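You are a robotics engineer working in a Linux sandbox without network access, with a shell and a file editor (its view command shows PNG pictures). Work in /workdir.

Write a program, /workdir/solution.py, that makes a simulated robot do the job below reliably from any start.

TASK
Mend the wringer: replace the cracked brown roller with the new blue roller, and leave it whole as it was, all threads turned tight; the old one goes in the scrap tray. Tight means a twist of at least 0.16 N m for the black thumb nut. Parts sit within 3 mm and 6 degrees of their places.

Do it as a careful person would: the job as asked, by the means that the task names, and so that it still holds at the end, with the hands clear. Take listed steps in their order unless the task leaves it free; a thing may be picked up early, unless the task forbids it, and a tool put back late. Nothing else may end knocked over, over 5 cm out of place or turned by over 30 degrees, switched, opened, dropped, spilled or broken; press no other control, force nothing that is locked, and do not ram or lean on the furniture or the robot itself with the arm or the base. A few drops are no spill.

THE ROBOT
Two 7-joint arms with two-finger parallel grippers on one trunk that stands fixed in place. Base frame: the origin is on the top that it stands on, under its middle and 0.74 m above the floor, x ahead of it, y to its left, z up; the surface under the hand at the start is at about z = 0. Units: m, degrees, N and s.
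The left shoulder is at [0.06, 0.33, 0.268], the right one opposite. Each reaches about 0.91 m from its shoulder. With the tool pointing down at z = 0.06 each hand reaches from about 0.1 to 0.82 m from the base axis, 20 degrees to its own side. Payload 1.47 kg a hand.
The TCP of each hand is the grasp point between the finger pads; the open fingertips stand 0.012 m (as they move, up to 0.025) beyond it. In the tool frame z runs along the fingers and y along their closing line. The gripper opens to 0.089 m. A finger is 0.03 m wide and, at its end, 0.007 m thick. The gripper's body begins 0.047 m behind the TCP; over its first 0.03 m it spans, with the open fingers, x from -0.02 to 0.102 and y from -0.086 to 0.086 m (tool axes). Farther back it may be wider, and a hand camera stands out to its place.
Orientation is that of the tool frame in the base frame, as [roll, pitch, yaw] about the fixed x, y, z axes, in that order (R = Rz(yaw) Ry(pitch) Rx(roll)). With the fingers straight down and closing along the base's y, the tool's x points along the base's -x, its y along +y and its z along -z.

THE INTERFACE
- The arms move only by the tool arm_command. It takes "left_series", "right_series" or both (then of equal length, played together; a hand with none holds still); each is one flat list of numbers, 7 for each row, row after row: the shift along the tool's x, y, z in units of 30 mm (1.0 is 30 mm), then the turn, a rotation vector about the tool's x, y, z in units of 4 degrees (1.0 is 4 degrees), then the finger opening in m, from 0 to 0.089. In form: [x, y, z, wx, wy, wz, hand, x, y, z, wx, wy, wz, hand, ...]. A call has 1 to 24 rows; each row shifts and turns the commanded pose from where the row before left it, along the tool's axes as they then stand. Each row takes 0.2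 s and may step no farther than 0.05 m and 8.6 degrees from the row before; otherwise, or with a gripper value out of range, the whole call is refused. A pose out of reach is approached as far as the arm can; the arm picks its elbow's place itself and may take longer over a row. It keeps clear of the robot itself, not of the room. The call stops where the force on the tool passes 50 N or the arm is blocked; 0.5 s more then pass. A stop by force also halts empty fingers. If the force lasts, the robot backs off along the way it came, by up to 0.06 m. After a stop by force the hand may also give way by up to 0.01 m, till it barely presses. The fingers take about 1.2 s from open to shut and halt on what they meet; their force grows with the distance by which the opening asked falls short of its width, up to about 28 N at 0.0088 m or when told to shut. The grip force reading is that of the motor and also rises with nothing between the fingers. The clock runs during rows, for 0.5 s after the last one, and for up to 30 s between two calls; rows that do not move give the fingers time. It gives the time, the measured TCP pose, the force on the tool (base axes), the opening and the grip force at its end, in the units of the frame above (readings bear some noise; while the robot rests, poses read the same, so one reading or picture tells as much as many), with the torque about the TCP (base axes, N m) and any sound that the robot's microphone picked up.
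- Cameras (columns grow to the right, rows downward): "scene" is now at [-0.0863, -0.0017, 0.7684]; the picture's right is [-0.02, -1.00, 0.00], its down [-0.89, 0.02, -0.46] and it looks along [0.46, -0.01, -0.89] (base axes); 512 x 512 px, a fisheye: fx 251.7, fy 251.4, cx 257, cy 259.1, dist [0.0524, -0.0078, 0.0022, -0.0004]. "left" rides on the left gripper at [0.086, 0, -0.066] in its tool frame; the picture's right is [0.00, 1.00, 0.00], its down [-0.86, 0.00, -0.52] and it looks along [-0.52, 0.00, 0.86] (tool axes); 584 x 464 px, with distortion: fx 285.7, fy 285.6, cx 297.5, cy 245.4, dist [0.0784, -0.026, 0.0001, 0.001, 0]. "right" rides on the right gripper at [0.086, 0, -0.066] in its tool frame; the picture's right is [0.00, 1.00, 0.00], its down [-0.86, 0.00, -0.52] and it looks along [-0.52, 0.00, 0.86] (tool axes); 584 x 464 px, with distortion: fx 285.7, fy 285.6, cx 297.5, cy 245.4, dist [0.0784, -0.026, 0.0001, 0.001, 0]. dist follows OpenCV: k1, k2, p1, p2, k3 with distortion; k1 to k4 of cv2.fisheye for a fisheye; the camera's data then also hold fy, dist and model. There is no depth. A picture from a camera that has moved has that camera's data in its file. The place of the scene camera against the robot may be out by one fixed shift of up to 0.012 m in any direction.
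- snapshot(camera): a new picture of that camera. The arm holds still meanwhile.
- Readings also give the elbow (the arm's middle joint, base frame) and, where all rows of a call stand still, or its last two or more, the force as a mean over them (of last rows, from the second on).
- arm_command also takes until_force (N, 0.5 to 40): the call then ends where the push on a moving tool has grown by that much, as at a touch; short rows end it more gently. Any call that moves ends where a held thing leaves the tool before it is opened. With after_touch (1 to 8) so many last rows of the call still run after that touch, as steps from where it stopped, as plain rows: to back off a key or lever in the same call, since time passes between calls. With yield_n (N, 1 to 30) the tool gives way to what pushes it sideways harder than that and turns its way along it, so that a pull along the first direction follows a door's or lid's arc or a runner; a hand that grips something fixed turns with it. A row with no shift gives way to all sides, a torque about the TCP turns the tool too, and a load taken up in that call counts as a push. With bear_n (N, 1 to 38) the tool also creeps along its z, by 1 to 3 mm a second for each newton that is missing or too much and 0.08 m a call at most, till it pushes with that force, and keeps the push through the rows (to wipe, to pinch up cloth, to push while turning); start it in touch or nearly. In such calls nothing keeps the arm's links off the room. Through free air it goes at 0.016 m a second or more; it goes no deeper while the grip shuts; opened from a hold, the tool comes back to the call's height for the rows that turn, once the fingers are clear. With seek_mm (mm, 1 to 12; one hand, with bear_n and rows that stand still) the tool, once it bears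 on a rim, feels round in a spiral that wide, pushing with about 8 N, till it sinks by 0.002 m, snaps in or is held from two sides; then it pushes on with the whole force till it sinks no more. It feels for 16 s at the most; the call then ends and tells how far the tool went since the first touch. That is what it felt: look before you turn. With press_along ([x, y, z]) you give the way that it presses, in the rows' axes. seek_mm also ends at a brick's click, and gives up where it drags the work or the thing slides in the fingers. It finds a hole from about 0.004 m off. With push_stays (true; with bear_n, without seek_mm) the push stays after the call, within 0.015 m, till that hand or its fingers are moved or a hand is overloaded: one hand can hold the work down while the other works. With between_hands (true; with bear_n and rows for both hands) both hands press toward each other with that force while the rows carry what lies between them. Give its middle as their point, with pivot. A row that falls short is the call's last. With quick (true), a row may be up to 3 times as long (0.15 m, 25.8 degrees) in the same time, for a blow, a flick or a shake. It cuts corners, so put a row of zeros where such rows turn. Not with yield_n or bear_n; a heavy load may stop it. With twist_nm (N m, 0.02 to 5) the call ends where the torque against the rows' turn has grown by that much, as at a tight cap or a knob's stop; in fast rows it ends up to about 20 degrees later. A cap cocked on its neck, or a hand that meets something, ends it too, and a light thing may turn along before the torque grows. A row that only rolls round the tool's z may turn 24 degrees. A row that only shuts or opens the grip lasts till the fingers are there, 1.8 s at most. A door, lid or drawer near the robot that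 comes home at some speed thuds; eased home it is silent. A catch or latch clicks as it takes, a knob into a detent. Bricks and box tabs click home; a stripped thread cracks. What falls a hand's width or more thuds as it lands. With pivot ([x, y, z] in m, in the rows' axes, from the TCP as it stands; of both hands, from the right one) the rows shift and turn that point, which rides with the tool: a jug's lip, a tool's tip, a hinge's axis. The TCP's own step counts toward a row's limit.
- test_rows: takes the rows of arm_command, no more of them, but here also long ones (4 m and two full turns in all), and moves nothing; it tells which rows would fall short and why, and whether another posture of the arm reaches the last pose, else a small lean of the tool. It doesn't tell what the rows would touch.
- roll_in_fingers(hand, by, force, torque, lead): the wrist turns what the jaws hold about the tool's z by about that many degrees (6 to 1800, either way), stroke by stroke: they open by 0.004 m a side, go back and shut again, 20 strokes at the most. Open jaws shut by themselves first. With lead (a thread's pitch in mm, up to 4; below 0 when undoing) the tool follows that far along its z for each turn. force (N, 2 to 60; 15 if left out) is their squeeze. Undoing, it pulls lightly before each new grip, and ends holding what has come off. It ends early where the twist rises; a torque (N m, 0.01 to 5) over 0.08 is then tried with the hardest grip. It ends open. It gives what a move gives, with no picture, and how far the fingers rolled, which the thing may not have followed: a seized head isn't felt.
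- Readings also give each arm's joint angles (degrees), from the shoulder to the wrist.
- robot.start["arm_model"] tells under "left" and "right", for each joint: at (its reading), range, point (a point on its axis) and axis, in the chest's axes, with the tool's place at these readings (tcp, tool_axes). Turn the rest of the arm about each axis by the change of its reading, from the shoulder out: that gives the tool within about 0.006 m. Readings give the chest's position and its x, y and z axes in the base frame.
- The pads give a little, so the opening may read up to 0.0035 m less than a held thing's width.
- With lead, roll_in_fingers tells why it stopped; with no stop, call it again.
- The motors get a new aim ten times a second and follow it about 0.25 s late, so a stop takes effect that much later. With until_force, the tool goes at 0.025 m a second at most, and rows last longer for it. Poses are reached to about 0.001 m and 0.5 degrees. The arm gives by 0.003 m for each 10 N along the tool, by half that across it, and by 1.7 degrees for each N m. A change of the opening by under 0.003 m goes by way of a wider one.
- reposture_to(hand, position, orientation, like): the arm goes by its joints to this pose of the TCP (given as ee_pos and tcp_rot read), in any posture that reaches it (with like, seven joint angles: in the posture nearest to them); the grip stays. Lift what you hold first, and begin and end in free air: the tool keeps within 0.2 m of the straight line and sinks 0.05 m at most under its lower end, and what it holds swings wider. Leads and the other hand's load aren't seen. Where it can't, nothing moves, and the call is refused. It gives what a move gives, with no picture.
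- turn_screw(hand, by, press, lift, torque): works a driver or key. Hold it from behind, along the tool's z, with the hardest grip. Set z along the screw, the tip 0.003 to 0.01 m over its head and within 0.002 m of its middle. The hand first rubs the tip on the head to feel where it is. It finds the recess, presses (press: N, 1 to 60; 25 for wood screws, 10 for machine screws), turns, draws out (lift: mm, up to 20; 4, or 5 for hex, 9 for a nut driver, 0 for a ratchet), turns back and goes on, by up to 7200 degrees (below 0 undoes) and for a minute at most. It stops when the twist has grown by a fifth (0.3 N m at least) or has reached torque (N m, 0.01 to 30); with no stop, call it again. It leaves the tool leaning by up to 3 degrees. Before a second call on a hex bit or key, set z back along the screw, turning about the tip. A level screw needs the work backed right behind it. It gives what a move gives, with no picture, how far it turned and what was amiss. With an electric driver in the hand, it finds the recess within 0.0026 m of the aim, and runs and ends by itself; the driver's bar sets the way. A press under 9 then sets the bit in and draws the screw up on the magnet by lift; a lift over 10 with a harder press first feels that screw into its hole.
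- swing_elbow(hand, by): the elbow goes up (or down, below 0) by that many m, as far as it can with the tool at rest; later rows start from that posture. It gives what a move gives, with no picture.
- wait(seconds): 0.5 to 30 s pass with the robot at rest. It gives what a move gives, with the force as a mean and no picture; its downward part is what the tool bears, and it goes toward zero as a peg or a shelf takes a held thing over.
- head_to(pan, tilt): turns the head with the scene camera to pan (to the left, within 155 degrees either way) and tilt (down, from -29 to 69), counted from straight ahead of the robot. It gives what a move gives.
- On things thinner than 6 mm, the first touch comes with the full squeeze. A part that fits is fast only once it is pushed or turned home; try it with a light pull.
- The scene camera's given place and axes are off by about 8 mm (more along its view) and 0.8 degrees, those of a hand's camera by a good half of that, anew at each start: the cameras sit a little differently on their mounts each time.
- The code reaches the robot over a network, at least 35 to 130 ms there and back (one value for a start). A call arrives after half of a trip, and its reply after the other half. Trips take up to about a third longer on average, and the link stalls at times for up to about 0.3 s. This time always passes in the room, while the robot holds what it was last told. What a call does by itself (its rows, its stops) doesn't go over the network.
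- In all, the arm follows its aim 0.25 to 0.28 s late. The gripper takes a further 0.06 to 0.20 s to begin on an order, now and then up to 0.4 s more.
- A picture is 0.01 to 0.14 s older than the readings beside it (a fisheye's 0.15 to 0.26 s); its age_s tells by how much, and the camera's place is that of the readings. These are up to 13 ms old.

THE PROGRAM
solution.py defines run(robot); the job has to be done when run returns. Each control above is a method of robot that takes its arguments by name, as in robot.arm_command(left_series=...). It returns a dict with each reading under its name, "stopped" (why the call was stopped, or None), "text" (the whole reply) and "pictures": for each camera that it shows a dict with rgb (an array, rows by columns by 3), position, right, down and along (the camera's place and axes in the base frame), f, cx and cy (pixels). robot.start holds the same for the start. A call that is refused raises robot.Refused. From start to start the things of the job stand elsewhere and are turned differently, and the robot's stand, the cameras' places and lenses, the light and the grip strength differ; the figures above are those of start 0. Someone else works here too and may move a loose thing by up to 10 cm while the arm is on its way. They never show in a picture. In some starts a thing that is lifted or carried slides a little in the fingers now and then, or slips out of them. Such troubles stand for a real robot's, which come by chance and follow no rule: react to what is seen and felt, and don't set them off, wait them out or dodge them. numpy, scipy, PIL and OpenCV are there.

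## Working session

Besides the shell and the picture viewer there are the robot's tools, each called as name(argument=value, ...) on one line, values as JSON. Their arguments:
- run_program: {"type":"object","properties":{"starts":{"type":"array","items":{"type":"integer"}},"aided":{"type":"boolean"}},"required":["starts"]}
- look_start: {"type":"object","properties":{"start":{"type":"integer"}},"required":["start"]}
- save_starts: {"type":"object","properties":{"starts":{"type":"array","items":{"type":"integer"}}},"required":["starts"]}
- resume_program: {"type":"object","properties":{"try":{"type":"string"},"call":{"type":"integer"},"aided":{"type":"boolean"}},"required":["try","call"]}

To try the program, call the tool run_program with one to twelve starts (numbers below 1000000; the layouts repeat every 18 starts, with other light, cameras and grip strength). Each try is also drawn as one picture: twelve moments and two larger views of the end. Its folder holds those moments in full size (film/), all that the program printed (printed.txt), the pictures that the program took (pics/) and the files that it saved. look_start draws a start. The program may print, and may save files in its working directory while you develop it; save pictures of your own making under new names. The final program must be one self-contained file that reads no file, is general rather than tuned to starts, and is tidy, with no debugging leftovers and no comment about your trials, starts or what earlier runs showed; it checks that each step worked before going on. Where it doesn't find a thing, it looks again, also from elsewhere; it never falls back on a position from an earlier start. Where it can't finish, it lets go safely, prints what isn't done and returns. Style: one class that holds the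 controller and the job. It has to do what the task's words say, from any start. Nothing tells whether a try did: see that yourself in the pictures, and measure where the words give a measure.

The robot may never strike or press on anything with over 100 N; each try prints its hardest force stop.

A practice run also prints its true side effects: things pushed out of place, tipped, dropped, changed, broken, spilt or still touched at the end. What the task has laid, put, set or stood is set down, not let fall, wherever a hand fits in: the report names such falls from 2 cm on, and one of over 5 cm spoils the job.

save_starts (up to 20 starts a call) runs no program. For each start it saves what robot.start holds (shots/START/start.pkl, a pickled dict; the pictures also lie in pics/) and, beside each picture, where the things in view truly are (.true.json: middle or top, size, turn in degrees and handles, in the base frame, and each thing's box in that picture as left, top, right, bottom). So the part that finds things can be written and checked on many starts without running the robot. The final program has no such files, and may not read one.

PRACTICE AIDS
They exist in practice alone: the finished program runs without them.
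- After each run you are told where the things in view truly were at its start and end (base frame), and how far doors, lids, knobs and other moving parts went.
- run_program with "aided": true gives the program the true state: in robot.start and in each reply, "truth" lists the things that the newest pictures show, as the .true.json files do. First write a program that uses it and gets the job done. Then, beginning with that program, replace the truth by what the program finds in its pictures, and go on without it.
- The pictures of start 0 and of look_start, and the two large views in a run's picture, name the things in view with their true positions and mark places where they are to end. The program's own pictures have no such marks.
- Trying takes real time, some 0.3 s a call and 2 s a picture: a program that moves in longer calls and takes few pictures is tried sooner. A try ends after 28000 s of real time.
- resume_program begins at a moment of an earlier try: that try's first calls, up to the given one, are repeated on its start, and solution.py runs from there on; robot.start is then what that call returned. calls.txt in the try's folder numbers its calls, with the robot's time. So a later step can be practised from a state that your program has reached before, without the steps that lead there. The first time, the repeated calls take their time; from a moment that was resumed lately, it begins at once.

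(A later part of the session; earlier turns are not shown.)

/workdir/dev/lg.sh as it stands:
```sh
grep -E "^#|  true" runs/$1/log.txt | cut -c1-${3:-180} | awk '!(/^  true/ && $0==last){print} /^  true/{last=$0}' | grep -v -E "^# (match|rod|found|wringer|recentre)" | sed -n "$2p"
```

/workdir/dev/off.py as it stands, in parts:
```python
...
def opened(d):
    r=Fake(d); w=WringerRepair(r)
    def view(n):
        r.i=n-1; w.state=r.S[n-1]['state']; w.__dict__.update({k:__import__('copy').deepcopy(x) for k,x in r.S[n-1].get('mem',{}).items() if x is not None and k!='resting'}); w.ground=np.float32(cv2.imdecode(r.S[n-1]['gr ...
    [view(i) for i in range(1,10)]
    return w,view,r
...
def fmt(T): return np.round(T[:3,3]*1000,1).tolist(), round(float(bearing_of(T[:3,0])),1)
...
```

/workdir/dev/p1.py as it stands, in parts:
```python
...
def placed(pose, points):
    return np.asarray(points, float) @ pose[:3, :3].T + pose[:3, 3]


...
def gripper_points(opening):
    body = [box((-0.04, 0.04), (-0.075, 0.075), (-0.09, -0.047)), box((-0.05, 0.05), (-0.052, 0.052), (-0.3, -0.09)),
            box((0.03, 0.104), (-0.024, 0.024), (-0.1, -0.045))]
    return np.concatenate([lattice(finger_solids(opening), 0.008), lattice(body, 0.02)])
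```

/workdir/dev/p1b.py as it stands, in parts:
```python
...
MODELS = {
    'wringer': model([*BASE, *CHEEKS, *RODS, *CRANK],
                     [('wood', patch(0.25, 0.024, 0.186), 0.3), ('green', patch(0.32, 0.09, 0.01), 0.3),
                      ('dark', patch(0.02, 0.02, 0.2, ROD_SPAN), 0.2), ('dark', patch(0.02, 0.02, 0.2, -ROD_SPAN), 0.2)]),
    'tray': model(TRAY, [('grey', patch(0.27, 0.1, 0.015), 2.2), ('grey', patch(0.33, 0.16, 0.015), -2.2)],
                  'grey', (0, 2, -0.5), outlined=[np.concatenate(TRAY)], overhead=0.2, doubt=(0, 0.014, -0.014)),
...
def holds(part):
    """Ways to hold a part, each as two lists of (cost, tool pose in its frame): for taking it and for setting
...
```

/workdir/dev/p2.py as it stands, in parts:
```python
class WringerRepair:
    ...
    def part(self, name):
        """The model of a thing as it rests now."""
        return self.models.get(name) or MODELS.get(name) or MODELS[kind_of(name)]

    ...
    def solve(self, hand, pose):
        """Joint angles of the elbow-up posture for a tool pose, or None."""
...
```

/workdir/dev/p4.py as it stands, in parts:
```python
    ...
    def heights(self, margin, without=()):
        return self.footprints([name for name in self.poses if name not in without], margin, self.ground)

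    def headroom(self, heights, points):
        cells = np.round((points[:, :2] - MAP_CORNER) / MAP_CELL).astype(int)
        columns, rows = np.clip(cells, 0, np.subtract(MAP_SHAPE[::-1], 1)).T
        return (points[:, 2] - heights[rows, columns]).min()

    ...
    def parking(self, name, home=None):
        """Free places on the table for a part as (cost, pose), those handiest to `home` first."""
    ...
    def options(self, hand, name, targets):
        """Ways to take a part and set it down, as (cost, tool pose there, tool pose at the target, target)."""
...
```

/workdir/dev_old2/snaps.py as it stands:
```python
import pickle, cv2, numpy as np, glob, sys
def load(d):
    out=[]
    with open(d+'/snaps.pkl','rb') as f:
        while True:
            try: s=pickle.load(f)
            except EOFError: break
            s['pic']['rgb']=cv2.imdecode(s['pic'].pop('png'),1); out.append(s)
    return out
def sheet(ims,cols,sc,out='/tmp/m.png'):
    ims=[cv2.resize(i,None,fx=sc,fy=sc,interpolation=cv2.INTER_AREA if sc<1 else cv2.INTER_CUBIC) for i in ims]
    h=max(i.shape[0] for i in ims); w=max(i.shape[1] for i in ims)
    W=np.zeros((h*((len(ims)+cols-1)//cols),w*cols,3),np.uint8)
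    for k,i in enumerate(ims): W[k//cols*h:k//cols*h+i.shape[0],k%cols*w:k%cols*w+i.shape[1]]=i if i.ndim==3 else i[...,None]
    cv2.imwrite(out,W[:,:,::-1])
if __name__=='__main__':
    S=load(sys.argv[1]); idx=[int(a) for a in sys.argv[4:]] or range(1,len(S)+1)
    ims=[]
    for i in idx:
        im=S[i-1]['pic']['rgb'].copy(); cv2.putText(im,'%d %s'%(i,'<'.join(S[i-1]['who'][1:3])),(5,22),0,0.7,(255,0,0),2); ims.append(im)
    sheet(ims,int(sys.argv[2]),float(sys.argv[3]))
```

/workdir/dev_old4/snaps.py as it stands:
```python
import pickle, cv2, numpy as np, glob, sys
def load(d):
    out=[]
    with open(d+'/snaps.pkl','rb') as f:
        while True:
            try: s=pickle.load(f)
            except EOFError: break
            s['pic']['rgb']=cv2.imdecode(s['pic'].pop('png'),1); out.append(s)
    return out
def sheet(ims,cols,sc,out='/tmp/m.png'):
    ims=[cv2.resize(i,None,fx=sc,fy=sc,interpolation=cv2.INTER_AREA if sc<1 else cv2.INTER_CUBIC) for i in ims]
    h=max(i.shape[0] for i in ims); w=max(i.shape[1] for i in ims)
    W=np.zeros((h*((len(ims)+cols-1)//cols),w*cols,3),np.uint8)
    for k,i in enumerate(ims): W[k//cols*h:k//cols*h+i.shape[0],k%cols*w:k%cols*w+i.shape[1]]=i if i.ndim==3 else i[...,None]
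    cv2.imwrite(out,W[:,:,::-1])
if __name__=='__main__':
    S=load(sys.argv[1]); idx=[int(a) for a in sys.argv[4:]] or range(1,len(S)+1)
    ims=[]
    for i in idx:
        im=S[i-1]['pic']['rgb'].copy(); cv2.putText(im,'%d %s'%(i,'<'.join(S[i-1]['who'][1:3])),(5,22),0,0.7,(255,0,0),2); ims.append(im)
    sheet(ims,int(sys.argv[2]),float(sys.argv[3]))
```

View /tmp/m.png

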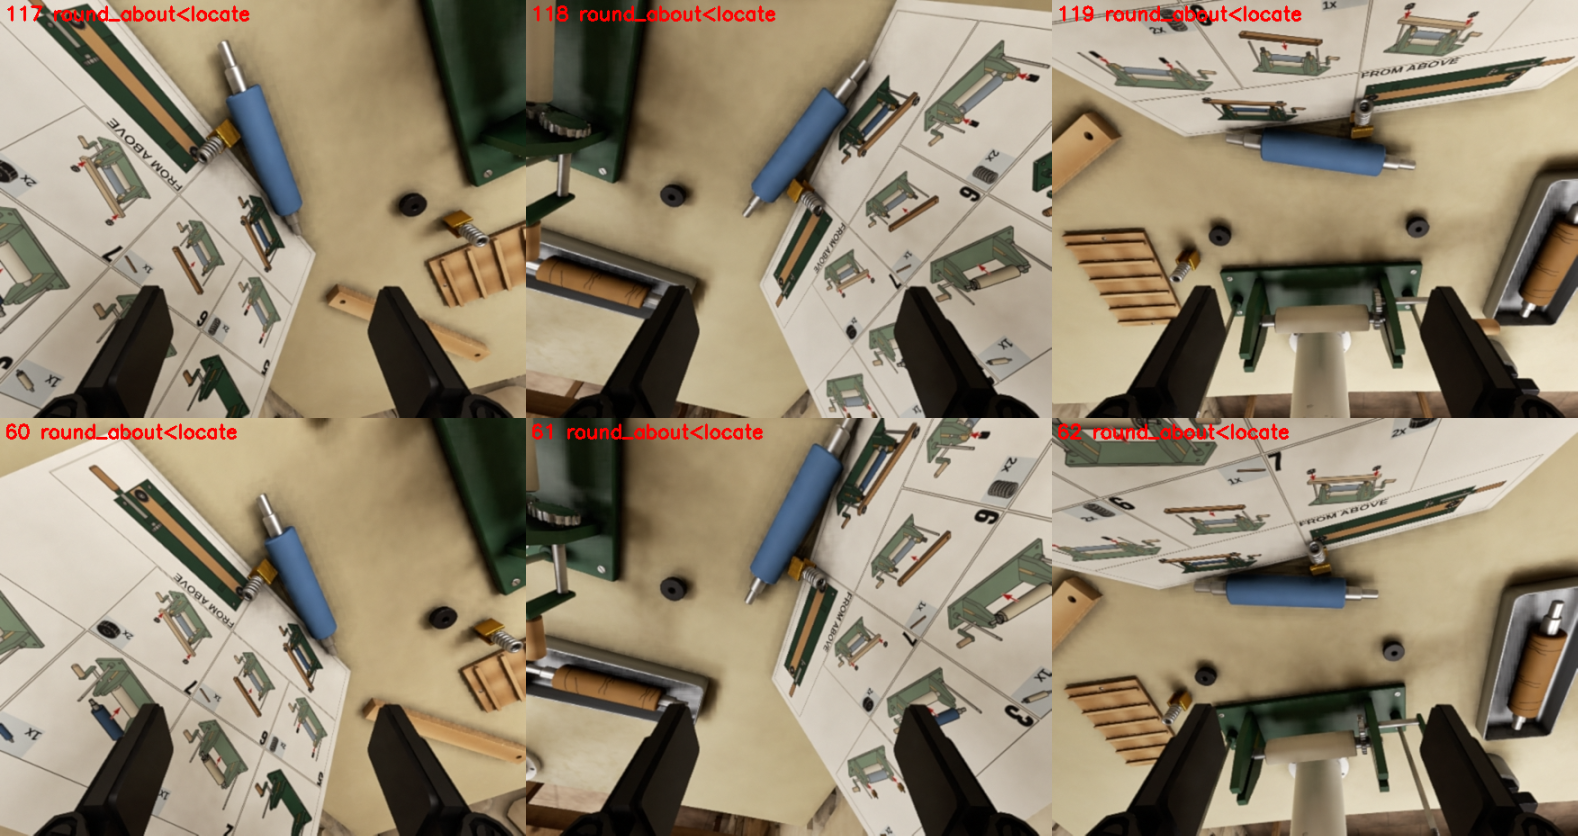

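```bash
cd /workdir && sh dev/lg.sh 022_start228 '10,200' 150 | grep -v -E "tray|^# caught|askew.* [0-3]$" | cut -c1-150 | head -120; ls dev | tr '\n' ' '
```

```text
# set down far bearing 11.5 True
# plan near bearing left True ([206.9, 425.0, 141.7], 180.0) [-0.53  0.   -0.85] ([-44.2, 720.1, 33.7], -120.0) [-0.27 -0.46 -0.85]
# set down near bearing 4.2 True
# plan old roller left True ([202.2, 320.0, 116.4], 90.0) [-0.44  0.   -0.9 ] ([265.7, -30.3, 40.0], -0.1) [-0. -0. -1.]
# set down old roller 2.6 True
# recognise old roller ([265.2, -30.5, 4.0], 179.9) [('old roller', ([265.2, -31.9, 4.0], 179.6), (0.98), (0.8))]
  true [(' roller', [0.058, 0.624, 0.02], 87.0, 0), ('umb nut', [-0.051, 0.61, 0.009], 72.0, 0)]
# recognise new roller ([60.0, 622.7, 0.0], 87.0) [('new roller', ([58.7, 624.2, 0.0], 87.4), (0.9), (0.91))]
# plan new roller left True ([58.7, 624.2, 36.0], 87.4) [ 0. -0. -1.] ([202.2, 320.0, 116.4], -90.0) [-0.44  0.   -0.9 ]
# confirm new roller ([58.7, 624.0, 0.0], 87.4) 0.81 0.2 0.0
# fit in new roller [0. 0.] 31.3 [ 1. -0.]
# fit in new roller [0.0012 0.    ] 35.1 [ 0.9 -0.4]
# fit in new roller [-0.0012  0.    ] 28.6 [ 1.6 -0.3]
# fit in new roller [0.     0.0009] 34.8 [ 0.1 -0.1]
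# fit in new roller [ 0.     -0.0009] 23.7 [ 0.8 -0.2]
# fit in new roller [0.0024 0.    ] 34.3 [ 1.3 -0. ]
# fit in new roller [-0.0024  0.    ] 35.2 [0.9 0.7]
# fit in new roller [0.0012 0.0009] 36.5 [1.3 0.5]
# fit in new roller [-0.0012 -0.0009] 23.1 [0.8 0.1]
# fit in new roller [ 0.0012 -0.0009] 31.8 [ 1.  -1.1]
# fit in new roller [-0.0012  0.0009] 32.0 [ 1.5 -0. ]
# fit in new roller [0.0036 0.    ] 46.6 [ 1.3 -2.1]
# fit in new roller [-0.0036  0.    ] 34.4 [ 1.3 -0.1]
# set down new roller 6.5 True
  true [(' roller', [0.049, 0.629, 0.02], 90.0, 6), ('umb nut', [-0.051, 0.61, 0.009], 72.0, 0)]
# recognise new roller ([49.5, 629.0, 0.0], 90.0) [('new roller', ([49.2, 628.5, 0.0], 89.8), (0.9), (0.89))]
# plan new roller left True ([49.2, 628.5, 36.0], 89.8) [ 0. -0. -1.] ([202.2, 320.0, 116.4], -90.0) [-0.44  0.   -0.9 ]
# confirm new roller ([49.1, 628.5, 0.0], 89.8) 0.84 0.0 0.0
# fit in new roller [0. 0.] -0.6 [0.3 0.1]
  true [(' roller', [0.195, 0.32, 0.102], -90.0, 17), ('umb nut', [0.331, 0.17, 0.009], 62.0, 0)]
# confirm new roller ([194.6, 320.1, 82.0], -90.0) 0.79 0.6 0.0
  true [('bearing', [-0.051, 0.71, 0.021], -107.0, 0), (' spring', [-0.051, 0.71, 0.043], -106.0, 0)]
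# recognise near bearing ([-50.8, 709.0, 0.0], 0.0) [('bearing', ([-50.4, 710.3, 0.0], 72.2), (0.84), (0.72)), ('edgewise bearing', ([-49.9, 710.5, 0.
# plan near bearing left True ([-61.5, 713.8, 33.7], -17.8) [ 0.5  -0.16 -0.85] ([206.9, 425.0, 141.7], 180.0) [-0.53  0.   -0.85]
# confirm near bearing ([-51.3, 710.0, 0.0], 72.9) 0.97 1.0 0.7
  true [('bearing', [0.189, 0.424, 0.145], 89.0, 22), (' spring', [0.18, 0.424, 0.165], 89.0, 22)]
# fit in near bearing [0. 0.] 16.5 [ 3.7 -0. ]
  true [('bearing', [0.192, 0.425, 0.148], 90.0, 6), (' spring', [0.189, 0.425, 0.169], 89.0, 6)]
# askew near bearing 19
# set down near bearing 11.9 True
# set down near bearing 12.2 True
# set down near bearing 12.2 True
# set down near bearing 12.1 True
  true [(' spring', [0.347, 0.791, 0.043], 59.0, 0), ('bearing', [0.347, 0.792, 0.021], 60.0, 0)]
# recognise near bearing ([348.5, 791.7, 0.0], 0.0) [('bearing', ([347.7, 791.5, 0.0], -119.3), (0.82), (0.69)), ('edgewise bearing', ([348.3, 791.2, 
# plan near bearing left True ([337.5, 797.2, 33.7], -29.3) [ 0.46 -0.26 -0.85] ([206.9, 425.0, 141.7], 180.0) [-0.53  0.   -0.85]
  true [('bearing', [0.347, 0.792, 0.021], 60.0, 0), (' spring', [0.347, 0.791, 0.043], 59.0, 0)]
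# confirm near bearing ([346.5, 791.9, 0.0], -121.0) 1.0 1.3 1.7
  true [('bearing', [0.196, 0.425, 0.158], -90.0, 0), (' spring', [0.195, 0.426, 0.18], -90.0, 0)]
# fit in near bearing [0. 0.] 1.3 [0.1 0.3]
  true [('bearing', [0.196, 0.425, 0.129], -90.0, 1), (' spring', [0.195, 0.425, 0.151], -90.0, 1)]
# confirm near bearing ([195.3, 425.4, 108.0], 89.1) 0.69 0.4 0.8
  true [('bearing', [0.248, -0.131, 0.012], -91.0, 90), (' spring', [0.272, -0.132, 0.011], -95.0, 96)]
# recognise far bearing ([240.3, -134.4, 0.0], 0.0) [('edgewise bearing', ([242.7, -131.0, 0.0], -1.5), (0.93), (0.86)), ('lying bearing', ([242.7, -1
# plan far bearing left True ([251.2, -131.2, 30.5], -1.5) [-0.26  0.01 -0.97] ([329.6, 274.3, 28.0], 88.5) [ 0.02  0.87 -0.5 ]
# confirm far bearing ([245.3, -130.8, 0.0], -1.6) 0.82 2.6 0.1
# set down far bearing 2.8 True
  true [('bearing', [0.33, 0.317, 0.012], -2.0, 90), (' spring', [0.331, 0.34, 0.011], -2.0, 97)]
# recognise far bearing ([329.9, 311.3, 0.0], 0.0) [('edgewise bearing', ([330.1, 311.7, 0.0], 89.9), (0.9), (0.79)), ('lying bearing', ([329.9, 311.6
# plan far bearing left False ([330.1, 311.7, 37.0], -135.1) [-0.  0. -1.] ([410.0, 110.0, 37.0], -135.1) [-0.  0. -1.]
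# confirm far bearing ([329.7, 311.6, 0.0], 88.1) 0.98 0.4 1.8
# set down far bearing -0.2 True
  true [('bearing', [0.412, 0.116, 0.012], -14.0, 90), (' spring', [0.418, 0.137, 0.011], -14.0, 91)]
# recognise far bearing ([409.0, 107.3, 0.0], 0.0) [('edgewise bearing', ([410.3, 110.3, 0.0], 76.0), (0.94), (0.89)), ('lying bearing', ([410.3, 110.
# plan far bearing left False ([410.3, 110.3, 32.5], -134.0) [-0.  0. -1.] ([350.0, 250.0, 32.5], -134.0) [-0.  0. -1.]
# confirm far bearing ([409.5, 110.3, 0.0], 76.0) 0.98 0.9 0.0
# set down far bearing 0.0 True
  true [('bearing', [0.353, 0.255, 0.012], -19.0, 90), (' spring', [0.36, 0.276, 0.011], -18.0, 93)]
# recognise far bearing ([350.3, 247.3, 0.0], 0.0) [('edgewise bearing', ([350.7, 249.6, 0.0], 69.7), (0.95), (0.82)), ('lying bearing', ([350.6, 249.
# plan far bearing left False ([350.7, 249.6, 37.0], -155.3) [-0.  0. -1.] ([410.0, 110.0, 37.0], -140.3) [-0.  0. -1.]
# confirm far bearing ([350.6, 249.3, 0.0], 70.7) 0.93 0.3 1.0
# set down far bearing 0.3 True
  true [('bearing', [0.414, 0.116, 0.012], -20.0, 90), (' spring', [0.421, 0.137, 0.011], -19.0, 91)]
# recognise far bearing ([410.8, 108.1, 0.0], 0.0) [('lying bearing', ([411.7, 110.7, 0.0], 71.3), (0.89), (0.78)), ('edgewise bearing', ([411.8, 110.
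# plan far bearing left False ([411.7, 110.7, 32.5], -138.7) [-0.  0. -1.] ([350.0, 250.0, 32.5], -123.7) [-0.  0. -1.]
# confirm far bearing ([411.7, 111.1, 0.0], 71.1) 0.85 0.4 0.2
# set down far bearing -0.5 True
  true [('bearing', [0.352, 0.257, 0.012], -8.0, 90), (' spring', [0.355, 0.279, 0.011], -7.0, 92)]
# recognise far bearing ([350.7, 248.5, 0.0], 0.0) [('edgewise bearing', ([351.1, 251.2, 0.0], 83.7), (0.87), (0.78)), ('lying bearing', ([351.1, 251.
# plan far bearing left False ([351.1, 251.2, 37.0], -156.3) [-0.  0. -1.] ([410.0, 110.0, 37.0], -141.3) [-0.  0. -1.]
# confirm far bearing ([351.1, 251.4, 0.0], 82.9) 0.87 0.2 0.8
# missed far bearing stopped in row 12 (left hand): the force on the tool changed by as much as was asked; the commanded pose now lies on the row's li
  true [('bearing', [0.352, 0.255, 0.012], -10.0, 90), (' spring', [0.356, 0.278, 0.011], -8.0, 97)]
# recognise far bearing ([351.1, 249.2, 0.0], 0.0) [('edgewise bearing', ([351.2, 249.9, 0.0], 80.6), (0.96), (0.8)), ('lying bearing', ([351.2, 250.0
# plan far bearing left False ([351.2, 249.9, 37.0], -174.4) [-0.  0. -1.] ([410.0, 110.0, 37.0], -144.4) [-0.  0. -1.]
# confirm far bearing ([351.3, 249.8, 0.0], 80.7) 0.93 0.1 0.1
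# set down far bearing 3.0 True
  true [('bearing', [0.355, 0.255, 0.012], 5.0, 90), (' spring', [0.353, 0.282, 0.011], 1.0, 95)]
# recognise far bearing ([353.7, 247.8, 0.0], 0.0) [('edgewise bearing', ([355.2, 249.3, 0.0], 95.1), (0.9), (0.81)), ('lying bearing', ([355.1, 249.5
# plan far bearing left False ([355.2, 249.3, 37.0], -174.9) [-0.  0. -1.] ([410.0, 110.0, 37.0], -144.9) [-0.  0. -1.]
# confirm far bearing ([355.0, 249.4, 0.0], 95.0) 0.91 0.2 0.1
# set down far bearing 1.0 True
  true [('bearing', [0.352, 0.253, 0.012], 4.0, 90), (' spring', [0.35, 0.284, 0.01], 4.0, 95)]
# recognise far bearing ([351.1, 245.5, 0.0], 0.0) [('edgewise bearing', ([352.0, 246.6, 0.0], 94.3), (0.86), (0.76)), ('lying bearing', ([352.0, 246.
# plan far bearing left False ([352.0, 246.6, 37.0], -175.7) [-0.  0. -1.] ([410.0, 110.0, 37.0], -145.7) [-0.  0. -1.]
# confirm far bearing ([352.0, 246.9, 0.0], 94.2) 0.93 0.3 0.1
# set down far bearing -0.2 True
  true [('bearing', [0.349, 0.25, 0.012], 4.0, 90), (' spring', [0.341, 0.298, 0.009], -1.0, 90)]
# recognise far bearing ([350.3, 243.5, 0.0], 0.0) [('edgewise bearing', ([349.5, 244.2, 0.0], 94.6), (0.88), (0.89)), ('lying bearing', ([349.4, 244.
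# plan far bearing left False ([349.5, 244.2, 37.0], -130.4) [-0.  0. -1.] ([410.0, 110.0, 37.0], -145.4) [-0.  0. -1.]
# confirm far bearing ([349.2, 244.2, 0.0], 93.5) 1.0 0.2 1.1
# set down far bearing -0.1 True
  true [('bearing', [0.412, 0.115, 0.012], -18.0, 90), ('umb nut', [0.331, 0.17, 0.009], 62.0, 0)]
# recognise far bearing ([409.9, 107.7, 0.0], 0.0) [('edgewise bearing', ([410.0, 109.2, 0.0], 72.6), (0.91), (0.89)), ('lying bearing', ([410.0, 109.
# plan far bearing left False ([410.0, 109.2, 32.5], -107.4) [-0.  0. -1.] ([590.0, 90.0, 32.5], -77.4) [-0. -0. -1.]
# confirm far bearing ([410.5, 109.6, 0.0], 71.5) 1.0 0.6 1.1
# set down far bearing 0.1 True
  true [('bearing', [0.589, 0.095, 0.012], 13.0, 90), ('umb nut', [0.331, 0.17, 0.009], 62.0, 0)]
# recognise far bearing ([590.2, 89.5, 0.0], 0.0) [('lying bearing', ([591.0, 91.2, 0.0], 101.9), (0.96), (0.81)), ('edgewise bearing', ([591.0, 91.1,
# plan far bearing left False ([591.0, 91.2, 32.5], -78.1) [-0. -0. -1.] ([410.0, 110.0, 32.5], -108.1) [-0.  0. -1.]
# confirm far bearing ([590.5, 90.3, 0.0], 102.5) 0.9 1.0 0.6
# set down far bearing -0.2 True
  true [('bearing', [0.411, 0.114, 0.012], -18.0, 90), ('umb nut', [0.331, 0.17, 0.009], 62.0, 0)]
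# recognise far bearing ([410.0, 107.7, 0.0], 0.0) [('edgewise bearing', ([409.5, 108.3, 0.0], 73.3), (0.91), (0.89)), ('lying bearing', ([409.4, 108.
# plan far bearing left False ([409.5, 108.3, 32.5], -106.7) [-0.  0. -1.] ([590.0, 90.0, 32.5], -76.7) [-0. -0. -1.]
# confirm far bearing ([409.5, 108.5, 0.0], 71.3) 1.0 0.2 2.0
# set down far bearing -0.0 True
  true [('bearing', [0.588, 0.095, 0.012], 14.0, 90), ('umb nut', [0.331, 0.17, 0.009], 62.0, 0)]
# recognise far bearing ([590.5, 89.8, 0.0], 0.0) [('lying bearing', ([590.4, 91.7, 0.0], 102.6), (0.98), (0.8)), ('edgewise bearing', ([590.4, 91.6, 
# plan far bearing left False ([590.4, 91.7, 32.5], -77.4) [-0. -0. -1.] ([410.0, 110.0, 32.5], -107.4) [-0.  0. -1.]
base.py base2.py c1.py cam.py clean.py devrun.py devtight.py e1.py e2.py e3.py e4.py e5.py e6.py e7.py exp_bar.py exp_look.py hook.py kin.py lg.sh mk.sh mont.py o1.py off.py p1.py p1b.py p2.py p3.py p4.py p5.py s1.py snaps.py sub.py t1.py t10.py t11.py t12.py t13.py t14.py t15.py t16.py t17.py t2.py t20.py t21.py t22.py t23.py t24.py t25.py t26.py t27.py t28.py t29.py t3.py t30.py t31.py t32.py t33.py t34.py t35.py t36.py t4.py t40.py t5.py t6.py t7.py t8.py t9.py w1.py 
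```

```bash
cd /workdir && sh dev/lg.sh 022_start228 '130,260' 140 | grep -E "plan|set down|missed|fit in|search" | head -40;  n=$(grep -n "^# plan far bearing left True" runs/022_start228/log.txt | head -1 | cut -d: -f1); sed -n "$n,$((n+32))p" runs/022_start228/log.txt | cut -c1-175 | grep -v -E "test|rise|swing"; echo; sh dev/lg.sh 022_start231 '3,200' 130 | grep -E "plan|set down|missed|fit in|search|DROP" | cut -c1-110
```

```text
# plan far bearing left False ([349.5, 244.2, 37.0], -130.4) [-0.  0. -1.] ([410.0, 110.0, 37.0], -145.4) [-0.  0. -1.]
# set down far bearing -0.1 True
# plan far bearing left False ([410.0, 109.2, 32.5], -107.4) [-0.  0. -1.] ([590.0, 90.0, 32.5], -77.4) [-0. -0. -1.]
# set down far bearing 0.1 True
# plan far bearing left False ([591.0, 91.2, 32.5], -78.1) [-0. -0. -1.] ([410.0, 110.0, 32.5], -108.1) [-0.  0. -1.]
# set down far bearing -0.2 True
# plan far bearing left False ([409.5, 108.3, 32.5], -106.7) [-0.  0. -1.] ([590.0, 90.0, 32.5], -76.7) [-0. -0. -1.]
# set down far bearing -0.0 True
# plan far bearing left False ([590.4, 91.7, 32.5], -77.4) [-0. -0. -1.] ([410.0, 110.0, 32.5], -107.4) [-0.  0. -1.]
# set down far bearing 0.0 True
# plan far bearing left False ([409.5, 108.0, 32.5], -138.2) [-0.  0. -1.] ([350.0, 250.0, 32.5], -123.2) [-0.  0. -1.]
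# set down far bearing 0.1 True
# plan far bearing left False ([350.7, 249.1, 32.5], -123.3) [-0.  0. -1.] ([410.0, 110.0, 32.5], -138.3) [-0.  0. -1.]
# set down far bearing 0.2 True
# plan far bearing left False ([410.3, 110.0, 32.5], -127.3) [-0.  0. -1.] ([350.0, 250.0, 32.5], -67.3) [-0. -0. -1.]
# set down far bearing -0.1 True
# plan far bearing left True ([347.4, 256.8, 30.5], 114.4) [ 0.11 -0.24 -0.97] ([457.2, 679.2, 28.0], -35.6) [ 0.7 -0.5 -0.5]
# set down far bearing 1.5 True
# plan far bearing left True ([460.2, 679.6, 33.7], -40.1) [ 0.41 -0.34 -0.85] ([206.8, 215.0, 141.7], 180.0) [-0.53  0.   -0.85]
# fit in far bearing [0. 0.] 2.3 [-1.4 -0.5]
# search far spring 0.2 ([339.1, 295.0, 0.0], 0.0) 1.29
# plan far spring left False ([342.8, 298.0, 32.6], -151.2) [-0.  0. -1.] ([410.0, 110.0, 32.6], -136.2) [-0.  0. -1.]
# set down far spring -0.0 True
# plan far spring left False ([410.3, 109.1, 32.6], -134.9) [-0.  0. -1.] ([350.0, 250.0, 32.6], -134.9) [-0.  0. -1.]
# set down far spring 0.0 True
# plan far spring left True ([353.0, 241.7, 30.6], -77.6) [-0.06  0.25 -0.97] ([334.1, 271.5, 28.0], 102.4) [-0.19  0.85 -0.5 ]
# set down far spring 2.1 True
# plan far spring left True ([330.9, 286.5, 37.1], -137.6) [-0.  0. -1.] ([195.1, 215.0, 173.1], -120.0) [-0.  0. -1.]
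# fit in far spring [0. 0.] -0.3 [ 0.3 -0.3]
# plan bar left True ([121.8, 830.6, 31.2], 179.9) [-0.5   0.   -0.87] ([195.1, 307.7, 197.2], 90.0) [ 0.    0.5  -0.87]
# fit in bar [0. 0.] 4.1 [ 0.3 -0.8]
# plan near nut left True ([-50.3, 610.2, 26.9], 76.0) [ 0. -0. -1.] ([195.2, 470.0, 222.4], 30.0) [ 0. -0. -1.]
# fit in near nut [0. 0.] -1.7 [0.4 0.5]
# plan far nut left True ([331.2, 170.5, 26.9], -34.6) [-0. -0. -1.] ([195.1, 170.0, 222.4], -45.0) [-0. -0. -1.]
# fit in far nut [0. 0.] -1.8 [-0.3 -0. ]
# plan far bearing left True ([206.8, 215.0, 141.7], 180.0) [-0.53  0.   -0.85] ([321.7, 90.0, 33.7], 180.0) [-0.53  0.   -0.85]
 423.4 l glide<travel<close_in [0.2067, 0.2158, 0.2236] [-179.9, -32.1, -180.0] F [0.7, 0.1, -0.3] T [-0.03, 0.01, 0.04] w 0.0361 0.1 [66, -41, -38, 147, -3, 93, -138]  
 424.2 l glide<travel<close_in [0.2062, 0.2154, 0.1978] [-179.8, -32.0, 180.0] F [0.0, -0.7, 0.3] T [-0.02, -0.05, 0.0] w 0.0361 0.0 [66, -40, -39, 150, -4, 88, -139]  
 425.0 l settle<close_in<attempt [0.207, 0.2155, 0.1962] [-179.8, -31.9, -179.9] F [0.7, 0.1, 0.2] T [0.05, 0.01, 0.0] w 0.0361 0.0 [66, -40, -39, 150, -4, 88, -139]  
 427.7 l close_in<attempt<park [0.2066, 0.2145, 0.1432] [180.0, -32.1, -179.9] F [0.1, 0.1, 0.3] T [-0.01, -0.03, -0.02] w 0.0361 0.1 [67, -34, -44, 156, -5, 78, -143]  
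 428.4 l settle<close_in<attempt [0.2072, 0.2146, 0.1412] [180.0, -32.1, -179.9] F [-0.4, 0.2, 0.4] T [0.02, 0.01, -0.02] w 0.0361 0.1 [67, -33, -44, 156, -5, 77, -143]  
 429.2 l settle<close_in<attempt [0.207, 0.2153, 0.1421] [-180.0, -32.0, 179.5] F [0.4, -0.6, -0.7] T [-0.03, -0.01, 0.0] w 0.0361 0.0 [67, -34, -44, 156, -5, 78, -144]  
 429.9 l settle<close_in<attempt [0.2061, 0.2154, 0.1418] [180.0, -32.1, -179.9] F [0.2, 0.3, -0.6] T [-0.02, 0.01, 0.01] w 0.0361 0.0 [67, -34, -44, 156, -5, 78, -143]  
 430.7 l settle<close_in<attempt [0.2078, 0.2144, 0.1418] [-179.9, -32.0, -179.9] F [-0.5, -0.6, -0.8] T [0.04, 0.0, 0.04] w 0.0361 0.0 [67, -34, -44, 156, -5, 78, -143]  
 432.1 l grip<squeeze<close_in [0.2078, 0.2144, 0.1418] [180.0, -32.0, -179.9] F [0.1, 0.2, 0.1] T [-0.03, -0.03, -0.04] w 0.0237 28.4 [67, -33, -44, 156, -5, 78, -143]  
 434.2 l carry<deliver<attempt [0.2073, 0.2148, 0.1756] [-179.9, -32.0, -179.9] F [0.2, 0.4, -0.6] T [0.04, 0.0, 0.0] w 0.0237 27.9 [66, -37, -40, 153, -4, 84, -141]  
 438.1 l carry<deliver<attempt [0.3218, 0.0891, 0.0521] [179.9, -32.2, -180.0] F [0.2, -0.2, -0.9] T [0.0, -0.03, -0.02] w 0.0237 27.6 [78, 24, -47, 126, 34, 72, -172]  
 438.9 l settle<set_down<deliver [0.3225, 0.0909, 0.0537] [179.9, -32.2, -180.0] F [-0.2, -0.4, -2.1] T [-0.02, -0.01, 0.01] w 0.0237 27.7 [78, 24, -47, 126, 34, 72, -172]  
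 440.4 l set_down<deliver<attempt [0.3228, 0.0901, 0.0451] [179.8, -32.3, -180.0] F [-0.5, -0.6, 1.2] T [0.02, 0.03, 0.01] w 0.0237 27.6 [77, 26, -46, 126, 35, 71, -173] ft ha
 441.4 l set_down<deliver<attempt [0.3228, 0.0902, 0.0452] [179.8, -32.3, -180.0] F [-0.6, 0.4, 0.0] T [0.03, 0.03, 0.0] w 0.0237 28.4 [77, 25, -46, 126, 35, 71, -173] ft hand
# set down far bearing 11.4 True
 447.2 l carry<lay_aside<deliver [0.5029, 0.0087, 0.0544] [-179.7, -31.7, 179.7] F [0.1, 0.6, -0.2] T [-0.01, -0.04, -0.01] w 0.0237 28.0 [51, 56, -36, 70, 40, 95, -168]  
 448.8 l set_down<lay_aside<deliver [0.5029, 0.0095, 0.0453] [-179.8, -31.8, 179.7] F [-0.2, 0.0, -0.2] T [0.01, -0.02, 0.02] w 0.0237 28.0 [51, 57, -35, 70, 40, 94, -169] ft 
 449.8 l set_down<lay_aside<deliver [0.5027, 0.0096, 0.0453] [-179.8, -31.8, 179.7] F [-0.7, 0.4, -0.3] T [0.01, -0.03, 0.02] w 0.0237 27.7 [51, 57, -35, 70, 40, 94, -169] ft 
# set down far bearing 11.5 True
 457.2 l carry<lay_aside<deliver [0.3415, -0.1495, 0.0537] [179.8, -31.8, 180.0] F [-0.4, -0.4, -0.2] T [0.0, 0.01, 0.04] w 0.0237 27.8 [71, 49, -30, 81, 44, 85, -151]  
 458.7 l set_down<lay_aside<deliver [0.3425, -0.15, 0.0453] [179.8, -32.2, -180.0] F [0.8, -0.9, -0.6] T [-0.05, -0.03, -0.03] w 0.0237 27.4 [70, 50, -29, 80, 44, 84, -151] ft
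 459.7 l set_down<lay_aside<deliver [0.3425, -0.1497, 0.0452] [179.7, -32.3, -180.0] F [-0.5, 1.0, 0.4] T [-0.03, 0.04, -0.02] w 0.0237 27.6 [70, 50, -29, 80, 44, 84, -151] ft
# set down far bearing 11.4 True
 463.9 l carry<lay_aside<deliver [0.4424, -0.1302, 0.0534] [-179.8, -31.7, 179.7] F [-0.6, 0.2, -1.2] T [-0.07, 0.01, 0.04] w 0.0237 27.8 [56, 62, -28, 56, 43, 95, -152]  
 465.5 l set_down<lay_aside<deliver [0.4419, -0.1303, 0.0454] [-179.8, -31.7, 179.7] F [0.2, 0.6, 1.0] T [0.04, 0.03, 0.0] w 0.0237 28.1 [56, 63, -28, 56, 42, 95, -152] ft han
 466.5 l set_down<lay_aside<deliver [0.4421, -0.1305, 0.0454] [-179.8, -31.7, 179.7] F [-0.4, 0.0, 1.2] T [0.05, 0.04, 0.01] w 0.0237 28.1 [56, 63, -28, 56, 42, 95, -152] ft h
# set down far bearing 11.6 True
 472.9 l carry<lay_aside<deliver [0.2433, -0.128, 0.0551] [179.8, -32.0, 179.9] F [-0.3, -0.1, -1.1] T [0.02, -0.03, 0.03] w 0.0237 28.0 [81, 35, -28, 104, 43, 73, -149]  

# plan bar left True ([194.9, 307.7, 197.2], 89.9) [ 0.    0.5  -0.87] ([162.3, 790.0, 31.2], 179.9) [-0.5   0
# set down bar 0.5 True
# plan far bearing left True ([206.5, 214.9, 141.7], 179.9) [-0.53  0.   -0.85] ([330.0, 218.3, 33.7], 89.9) [
# DROPPED far bearing ([302.6, 215.3, 164.1], -173.2) 0.0099
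# plan near bearing left True ([206.7, 424.9, 141.7], 179.9) [-0.53  0.   -0.85] ([-39.9, 615.8, 33.7], -150.1
# set down near bearing 0.6 True
# plan old roller left True ([202.0, 319.9, 116.4], 89.9) [-0.44  0.   -0.9 ] ([265.7, -29.8, 40.0], 0.0) [ 0.
# DROPPED old roller ([312.4, 294.2, 165.8], 81.3) 0.0262
# plan old roller left True ([303.4, 211.1, 38.9], 101.0) [-0.43 -0.08 -0.9 ] ([235.6, -29.9, 45.0], 0.0) [ 0.
# set down old roller 3.3 True
# plan new roller left True ([146.7, 534.4, 35.4], -17.4) [-0.08 -0.26 -0.96] ([202.0, 319.9, 116.4], -90.1) [
# fit in new roller [0. 0.] -0.2 [0.1 0.6]
# plan near bearing left True ([-39.7, 617.9, 33.7], -148.8) [-0.45 -0.27 -0.85] ([206.7, 424.9, 141.7], 179.9
# fit in near bearing [0. 0.] 1.3 [-0.3  0.6]
# plan far bearing left True ([339.9, 252.2, 30.5], 149.8) [ 0.22 -0.13 -0.97] ([330.0, 274.3, 28.0], 89.8) [ 
# set down far bearing 1.4 True
# plan far bearing left False ([329.2, 313.2, 37.0], -148.5) [-0.  0. -1.] ([330.0, 230.0, 37.0], -118.5) [-0.
# missed far bearing stopped in row 11 (left hand): the force on the tool changed by as much as was asked; the
# plan far bearing left False ([327.5, 305.1, 30.6], -105.3) [ 0.11  0.41 -0.91] ([332.2, 221.6, 30.6], -75.3)
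# set down far bearing 0.1 True
# plan far bearing left True ([328.3, 239.9, 30.5], 103.9) [ 0.06 -0.25 -0.97] ([525.7, -5.1, 28.0], 73.9) [ 0
# DROPPED far bearing ([349.7, 214.1, 115.1], 97.9) 0.0098
# plan far bearing left True ([331.0, 231.3, 30.5], 105.5) [ 0.07 -0.25 -0.97] ([486.1, -25.2, 28.0], 75.5) [ 
# set down far bearing 1.5 True
# plan far bearing left False ([496.6, 11.7, 32.5], -46.6) [-0. -0. -1.] ([470.0, -50.0, 32.5], -46.6) [-0. -0
# set down far bearing 0.5 True
# plan far bearing left True ([465.5, -39.4, 30.5], 105.2) [ 0.07 -0.25 -0.97] ([526.0, 14.8, 28.0], 75.2) [ 0
# set down far bearing 1.8 True
# plan far bearing left True ([527.0, 14.5, 33.7], 77.6) [ 0.11  0.52 -0.85] ([206.5, 214.9, 141.7], 179.9) [-
# fit in far bearing [0. 0.] -0.1 [-0.2 -0.1]
# plan bar left True ([161.4, 790.5, 31.2], -179.7) [-0.5  -0.   -0.87] ([194.9, 307.7, 197.2], 89.9) [ 0.    
# fit in bar [0. 0.] 0.2 [ 0.1 -0.6]
# plan near nut left True ([91.4, 707.7, 26.9], 120.8) [ 0.  0. -1.] ([195.1, 469.9, 222.4], 59.9) [ 0. -0. -1
# DROPPED near nut ([136.3, 661.2, 69.7], 108.3) 0.0164
# plan near nut left True ([70.1, 742.8, 30.3], 123.5) [ 0.14 -0.22 -0.97] ([79.4, 776.2, 27.9], -146.5) [-0.7
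# set down near nut 1.9 True
# plan near nut left True ([71.8, 771.1, 26.9], 93.5) [ 0.  0. -1.] ([195.1, 469.9, 222.4], 44.9) [ 0. -0. -1.
# fit in near nut [0. 0.] -1.3 [-0.1 -0.1]
# plan far nut left True ([370.5, 166.4, 30.3], -139.9) [ 0.2   0.17 -0.97] ([333.9, 148.1, 27.9], 100.1) [-0.
# set down far nut 0.4 True
# plan far nut left False ([332.8, 167.8, 32.2], -34.8) [-0. -0. -1.] ([330.0, 90.0, 32.2], -34.8) [-0. -0. -1
# set down far nut 0.1 True
# plan far nut left True ([331.0, 105.3, 30.3], 82.7) [-0.03 -0.26 -0.97] ([528.6, 18.9, 27.9], 82.7) [ 0.11  
# set down far nut 2.5 True
# plan far nut left True ([530.0, 26.2, 26.9], -67.3) [-0. -0. -1.] ([194.8, 169.9, 222.4], -60.1) [-0. -0. -1
# fit in far nut [0. 0.] -1.8 [0.2 0.1]
```

```bash
cd /workdir && grep -n -B3 "recognise far bearing (\[\(409.0\|350.3\|590.2\)" runs/022_start228/log.txt | grep snap; grep -A3 "recognise far bearing (\[\(409.0\|350.3\|590.2\)" runs/022_start228/log.txt | grep -E "test|plan" | cut -c1-150; cat > dev/t41.py <<'E'
exec(open('/workdir/dev/off.py').read())
w,view,r=opened('runs/022_start228')
N=[i+1 for i,s in enumerate(r.S) if s['who'][1]=='close_in' and s['mem']['models'].get('far bearing') is not None and s['mem']['models']['far bearing'].loose]
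for n in N[:3]+N[10:11]:
    view(n); name='far bearing'; w.models[name]=MODELS['edgewise bearing']; part=w.part(name); hand='left'; w.opening[hand]=part.opening
    maps=[w.heights(m,[name]) for m in (0,0.005,0.01)]
    for tk,st in holds(part):
        pose=w.poses[name]@tk[0][1]
        print(n,fmt(w.poses[name]),'pick room',round(w.headroom(maps[0],placed(pose,gripper_points(part.opening))),4),'solve',w.solve(hand,pose) is not None, 'parking',len(w.parking(name)),'options',len(w.options(hand,name,w.parking(name))))
g=w.heights(0)
im=np.uint8(np.dstack([np.minimum(g*1500,255),(g==0)*120,g*0])); sheet([np.ascontiguousarray(np.rot90(im,1)[:,::-1])],1,2.0)
E
python3 dev/t41.py
```

```text
823-  snap 67 left look<round_about<locate<attempt
868-  snap 71 left look<round_about<locate<attempt
1121-  snap 95 left look<round_about<locate<attempt
1208-  snap 103 left look<round_about<locate<attemptTraceback (most recent call last):
  File "/workdir/dev/t41.py", line 3, in <module>
    N=[i+1 for i,s in enumerate(r.S) if s['who'][1]=='close_in' and s['mem']['models'].get('far bearing') is not None and s['mem']['models']['far bearing'].loose]
                                        ~~~~~~~~^^^
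IndexError: list index out of range
```

View /tmp/m.png

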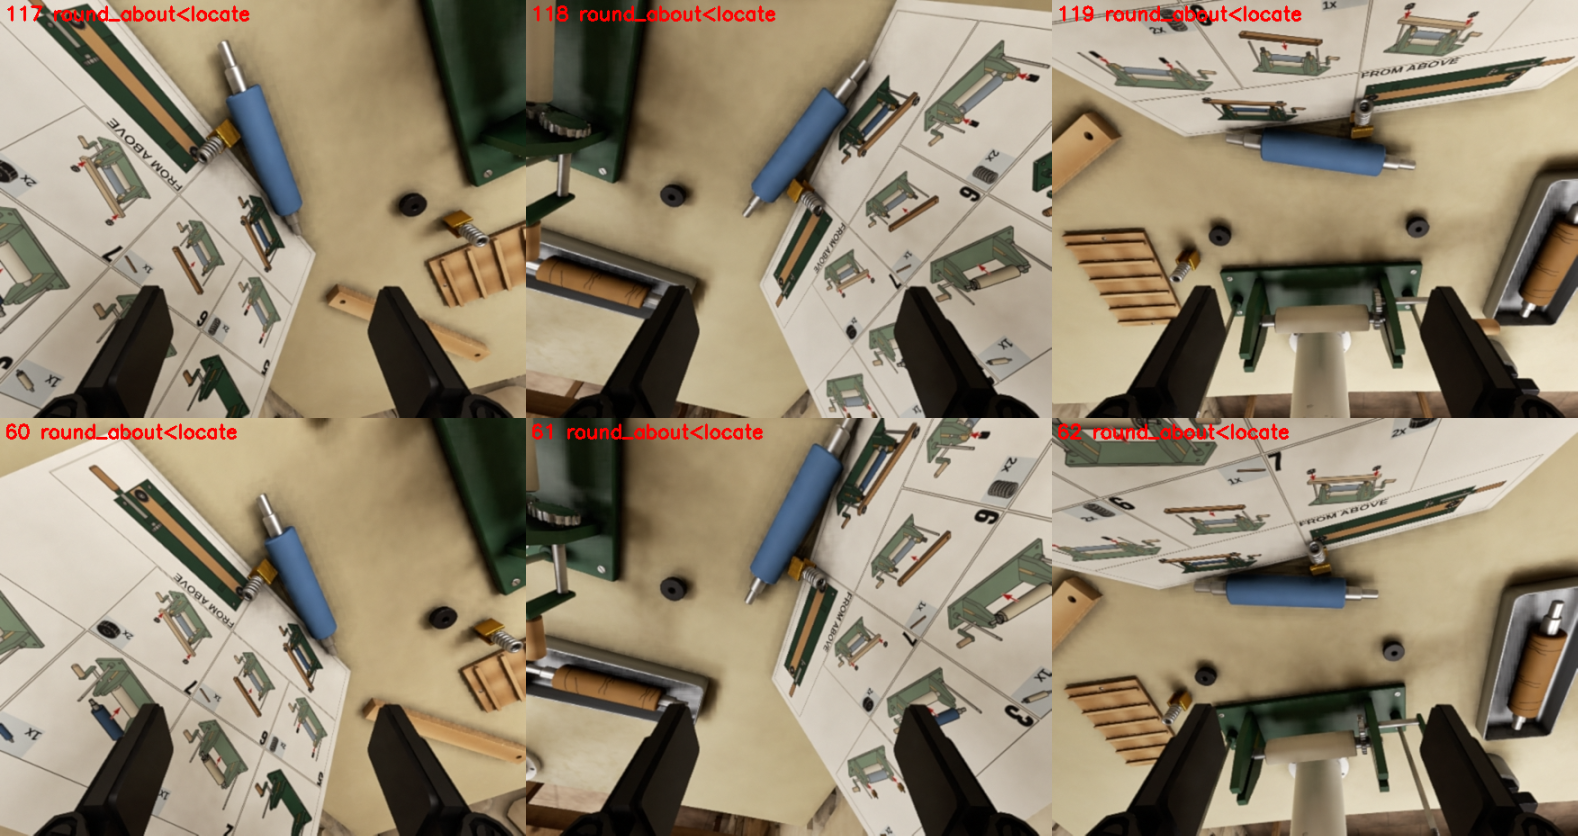

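```bash
cd /workdir && sed -i "s/s\['who'\]\[1\]=='close_in'/'close_in' in s['who']/" dev/t41.py && python3 dev/t41.py
```

```text
64 ([330.1, 311.7, 0.0], 89.9) pick room -0.0424 solve True parking 400 options 0
68 ([410.3, 110.3, 0.0], 76.0) pick room -0.0749 solve True parking 400 options 0
72 ([350.7, 249.6, 0.0], 69.7) pick room -0.0729 solve True parking 400 options 0
104 ([591.0, 91.2, 0.0], 101.9) pick room -0.2429 solve True parking 400 options 0
```

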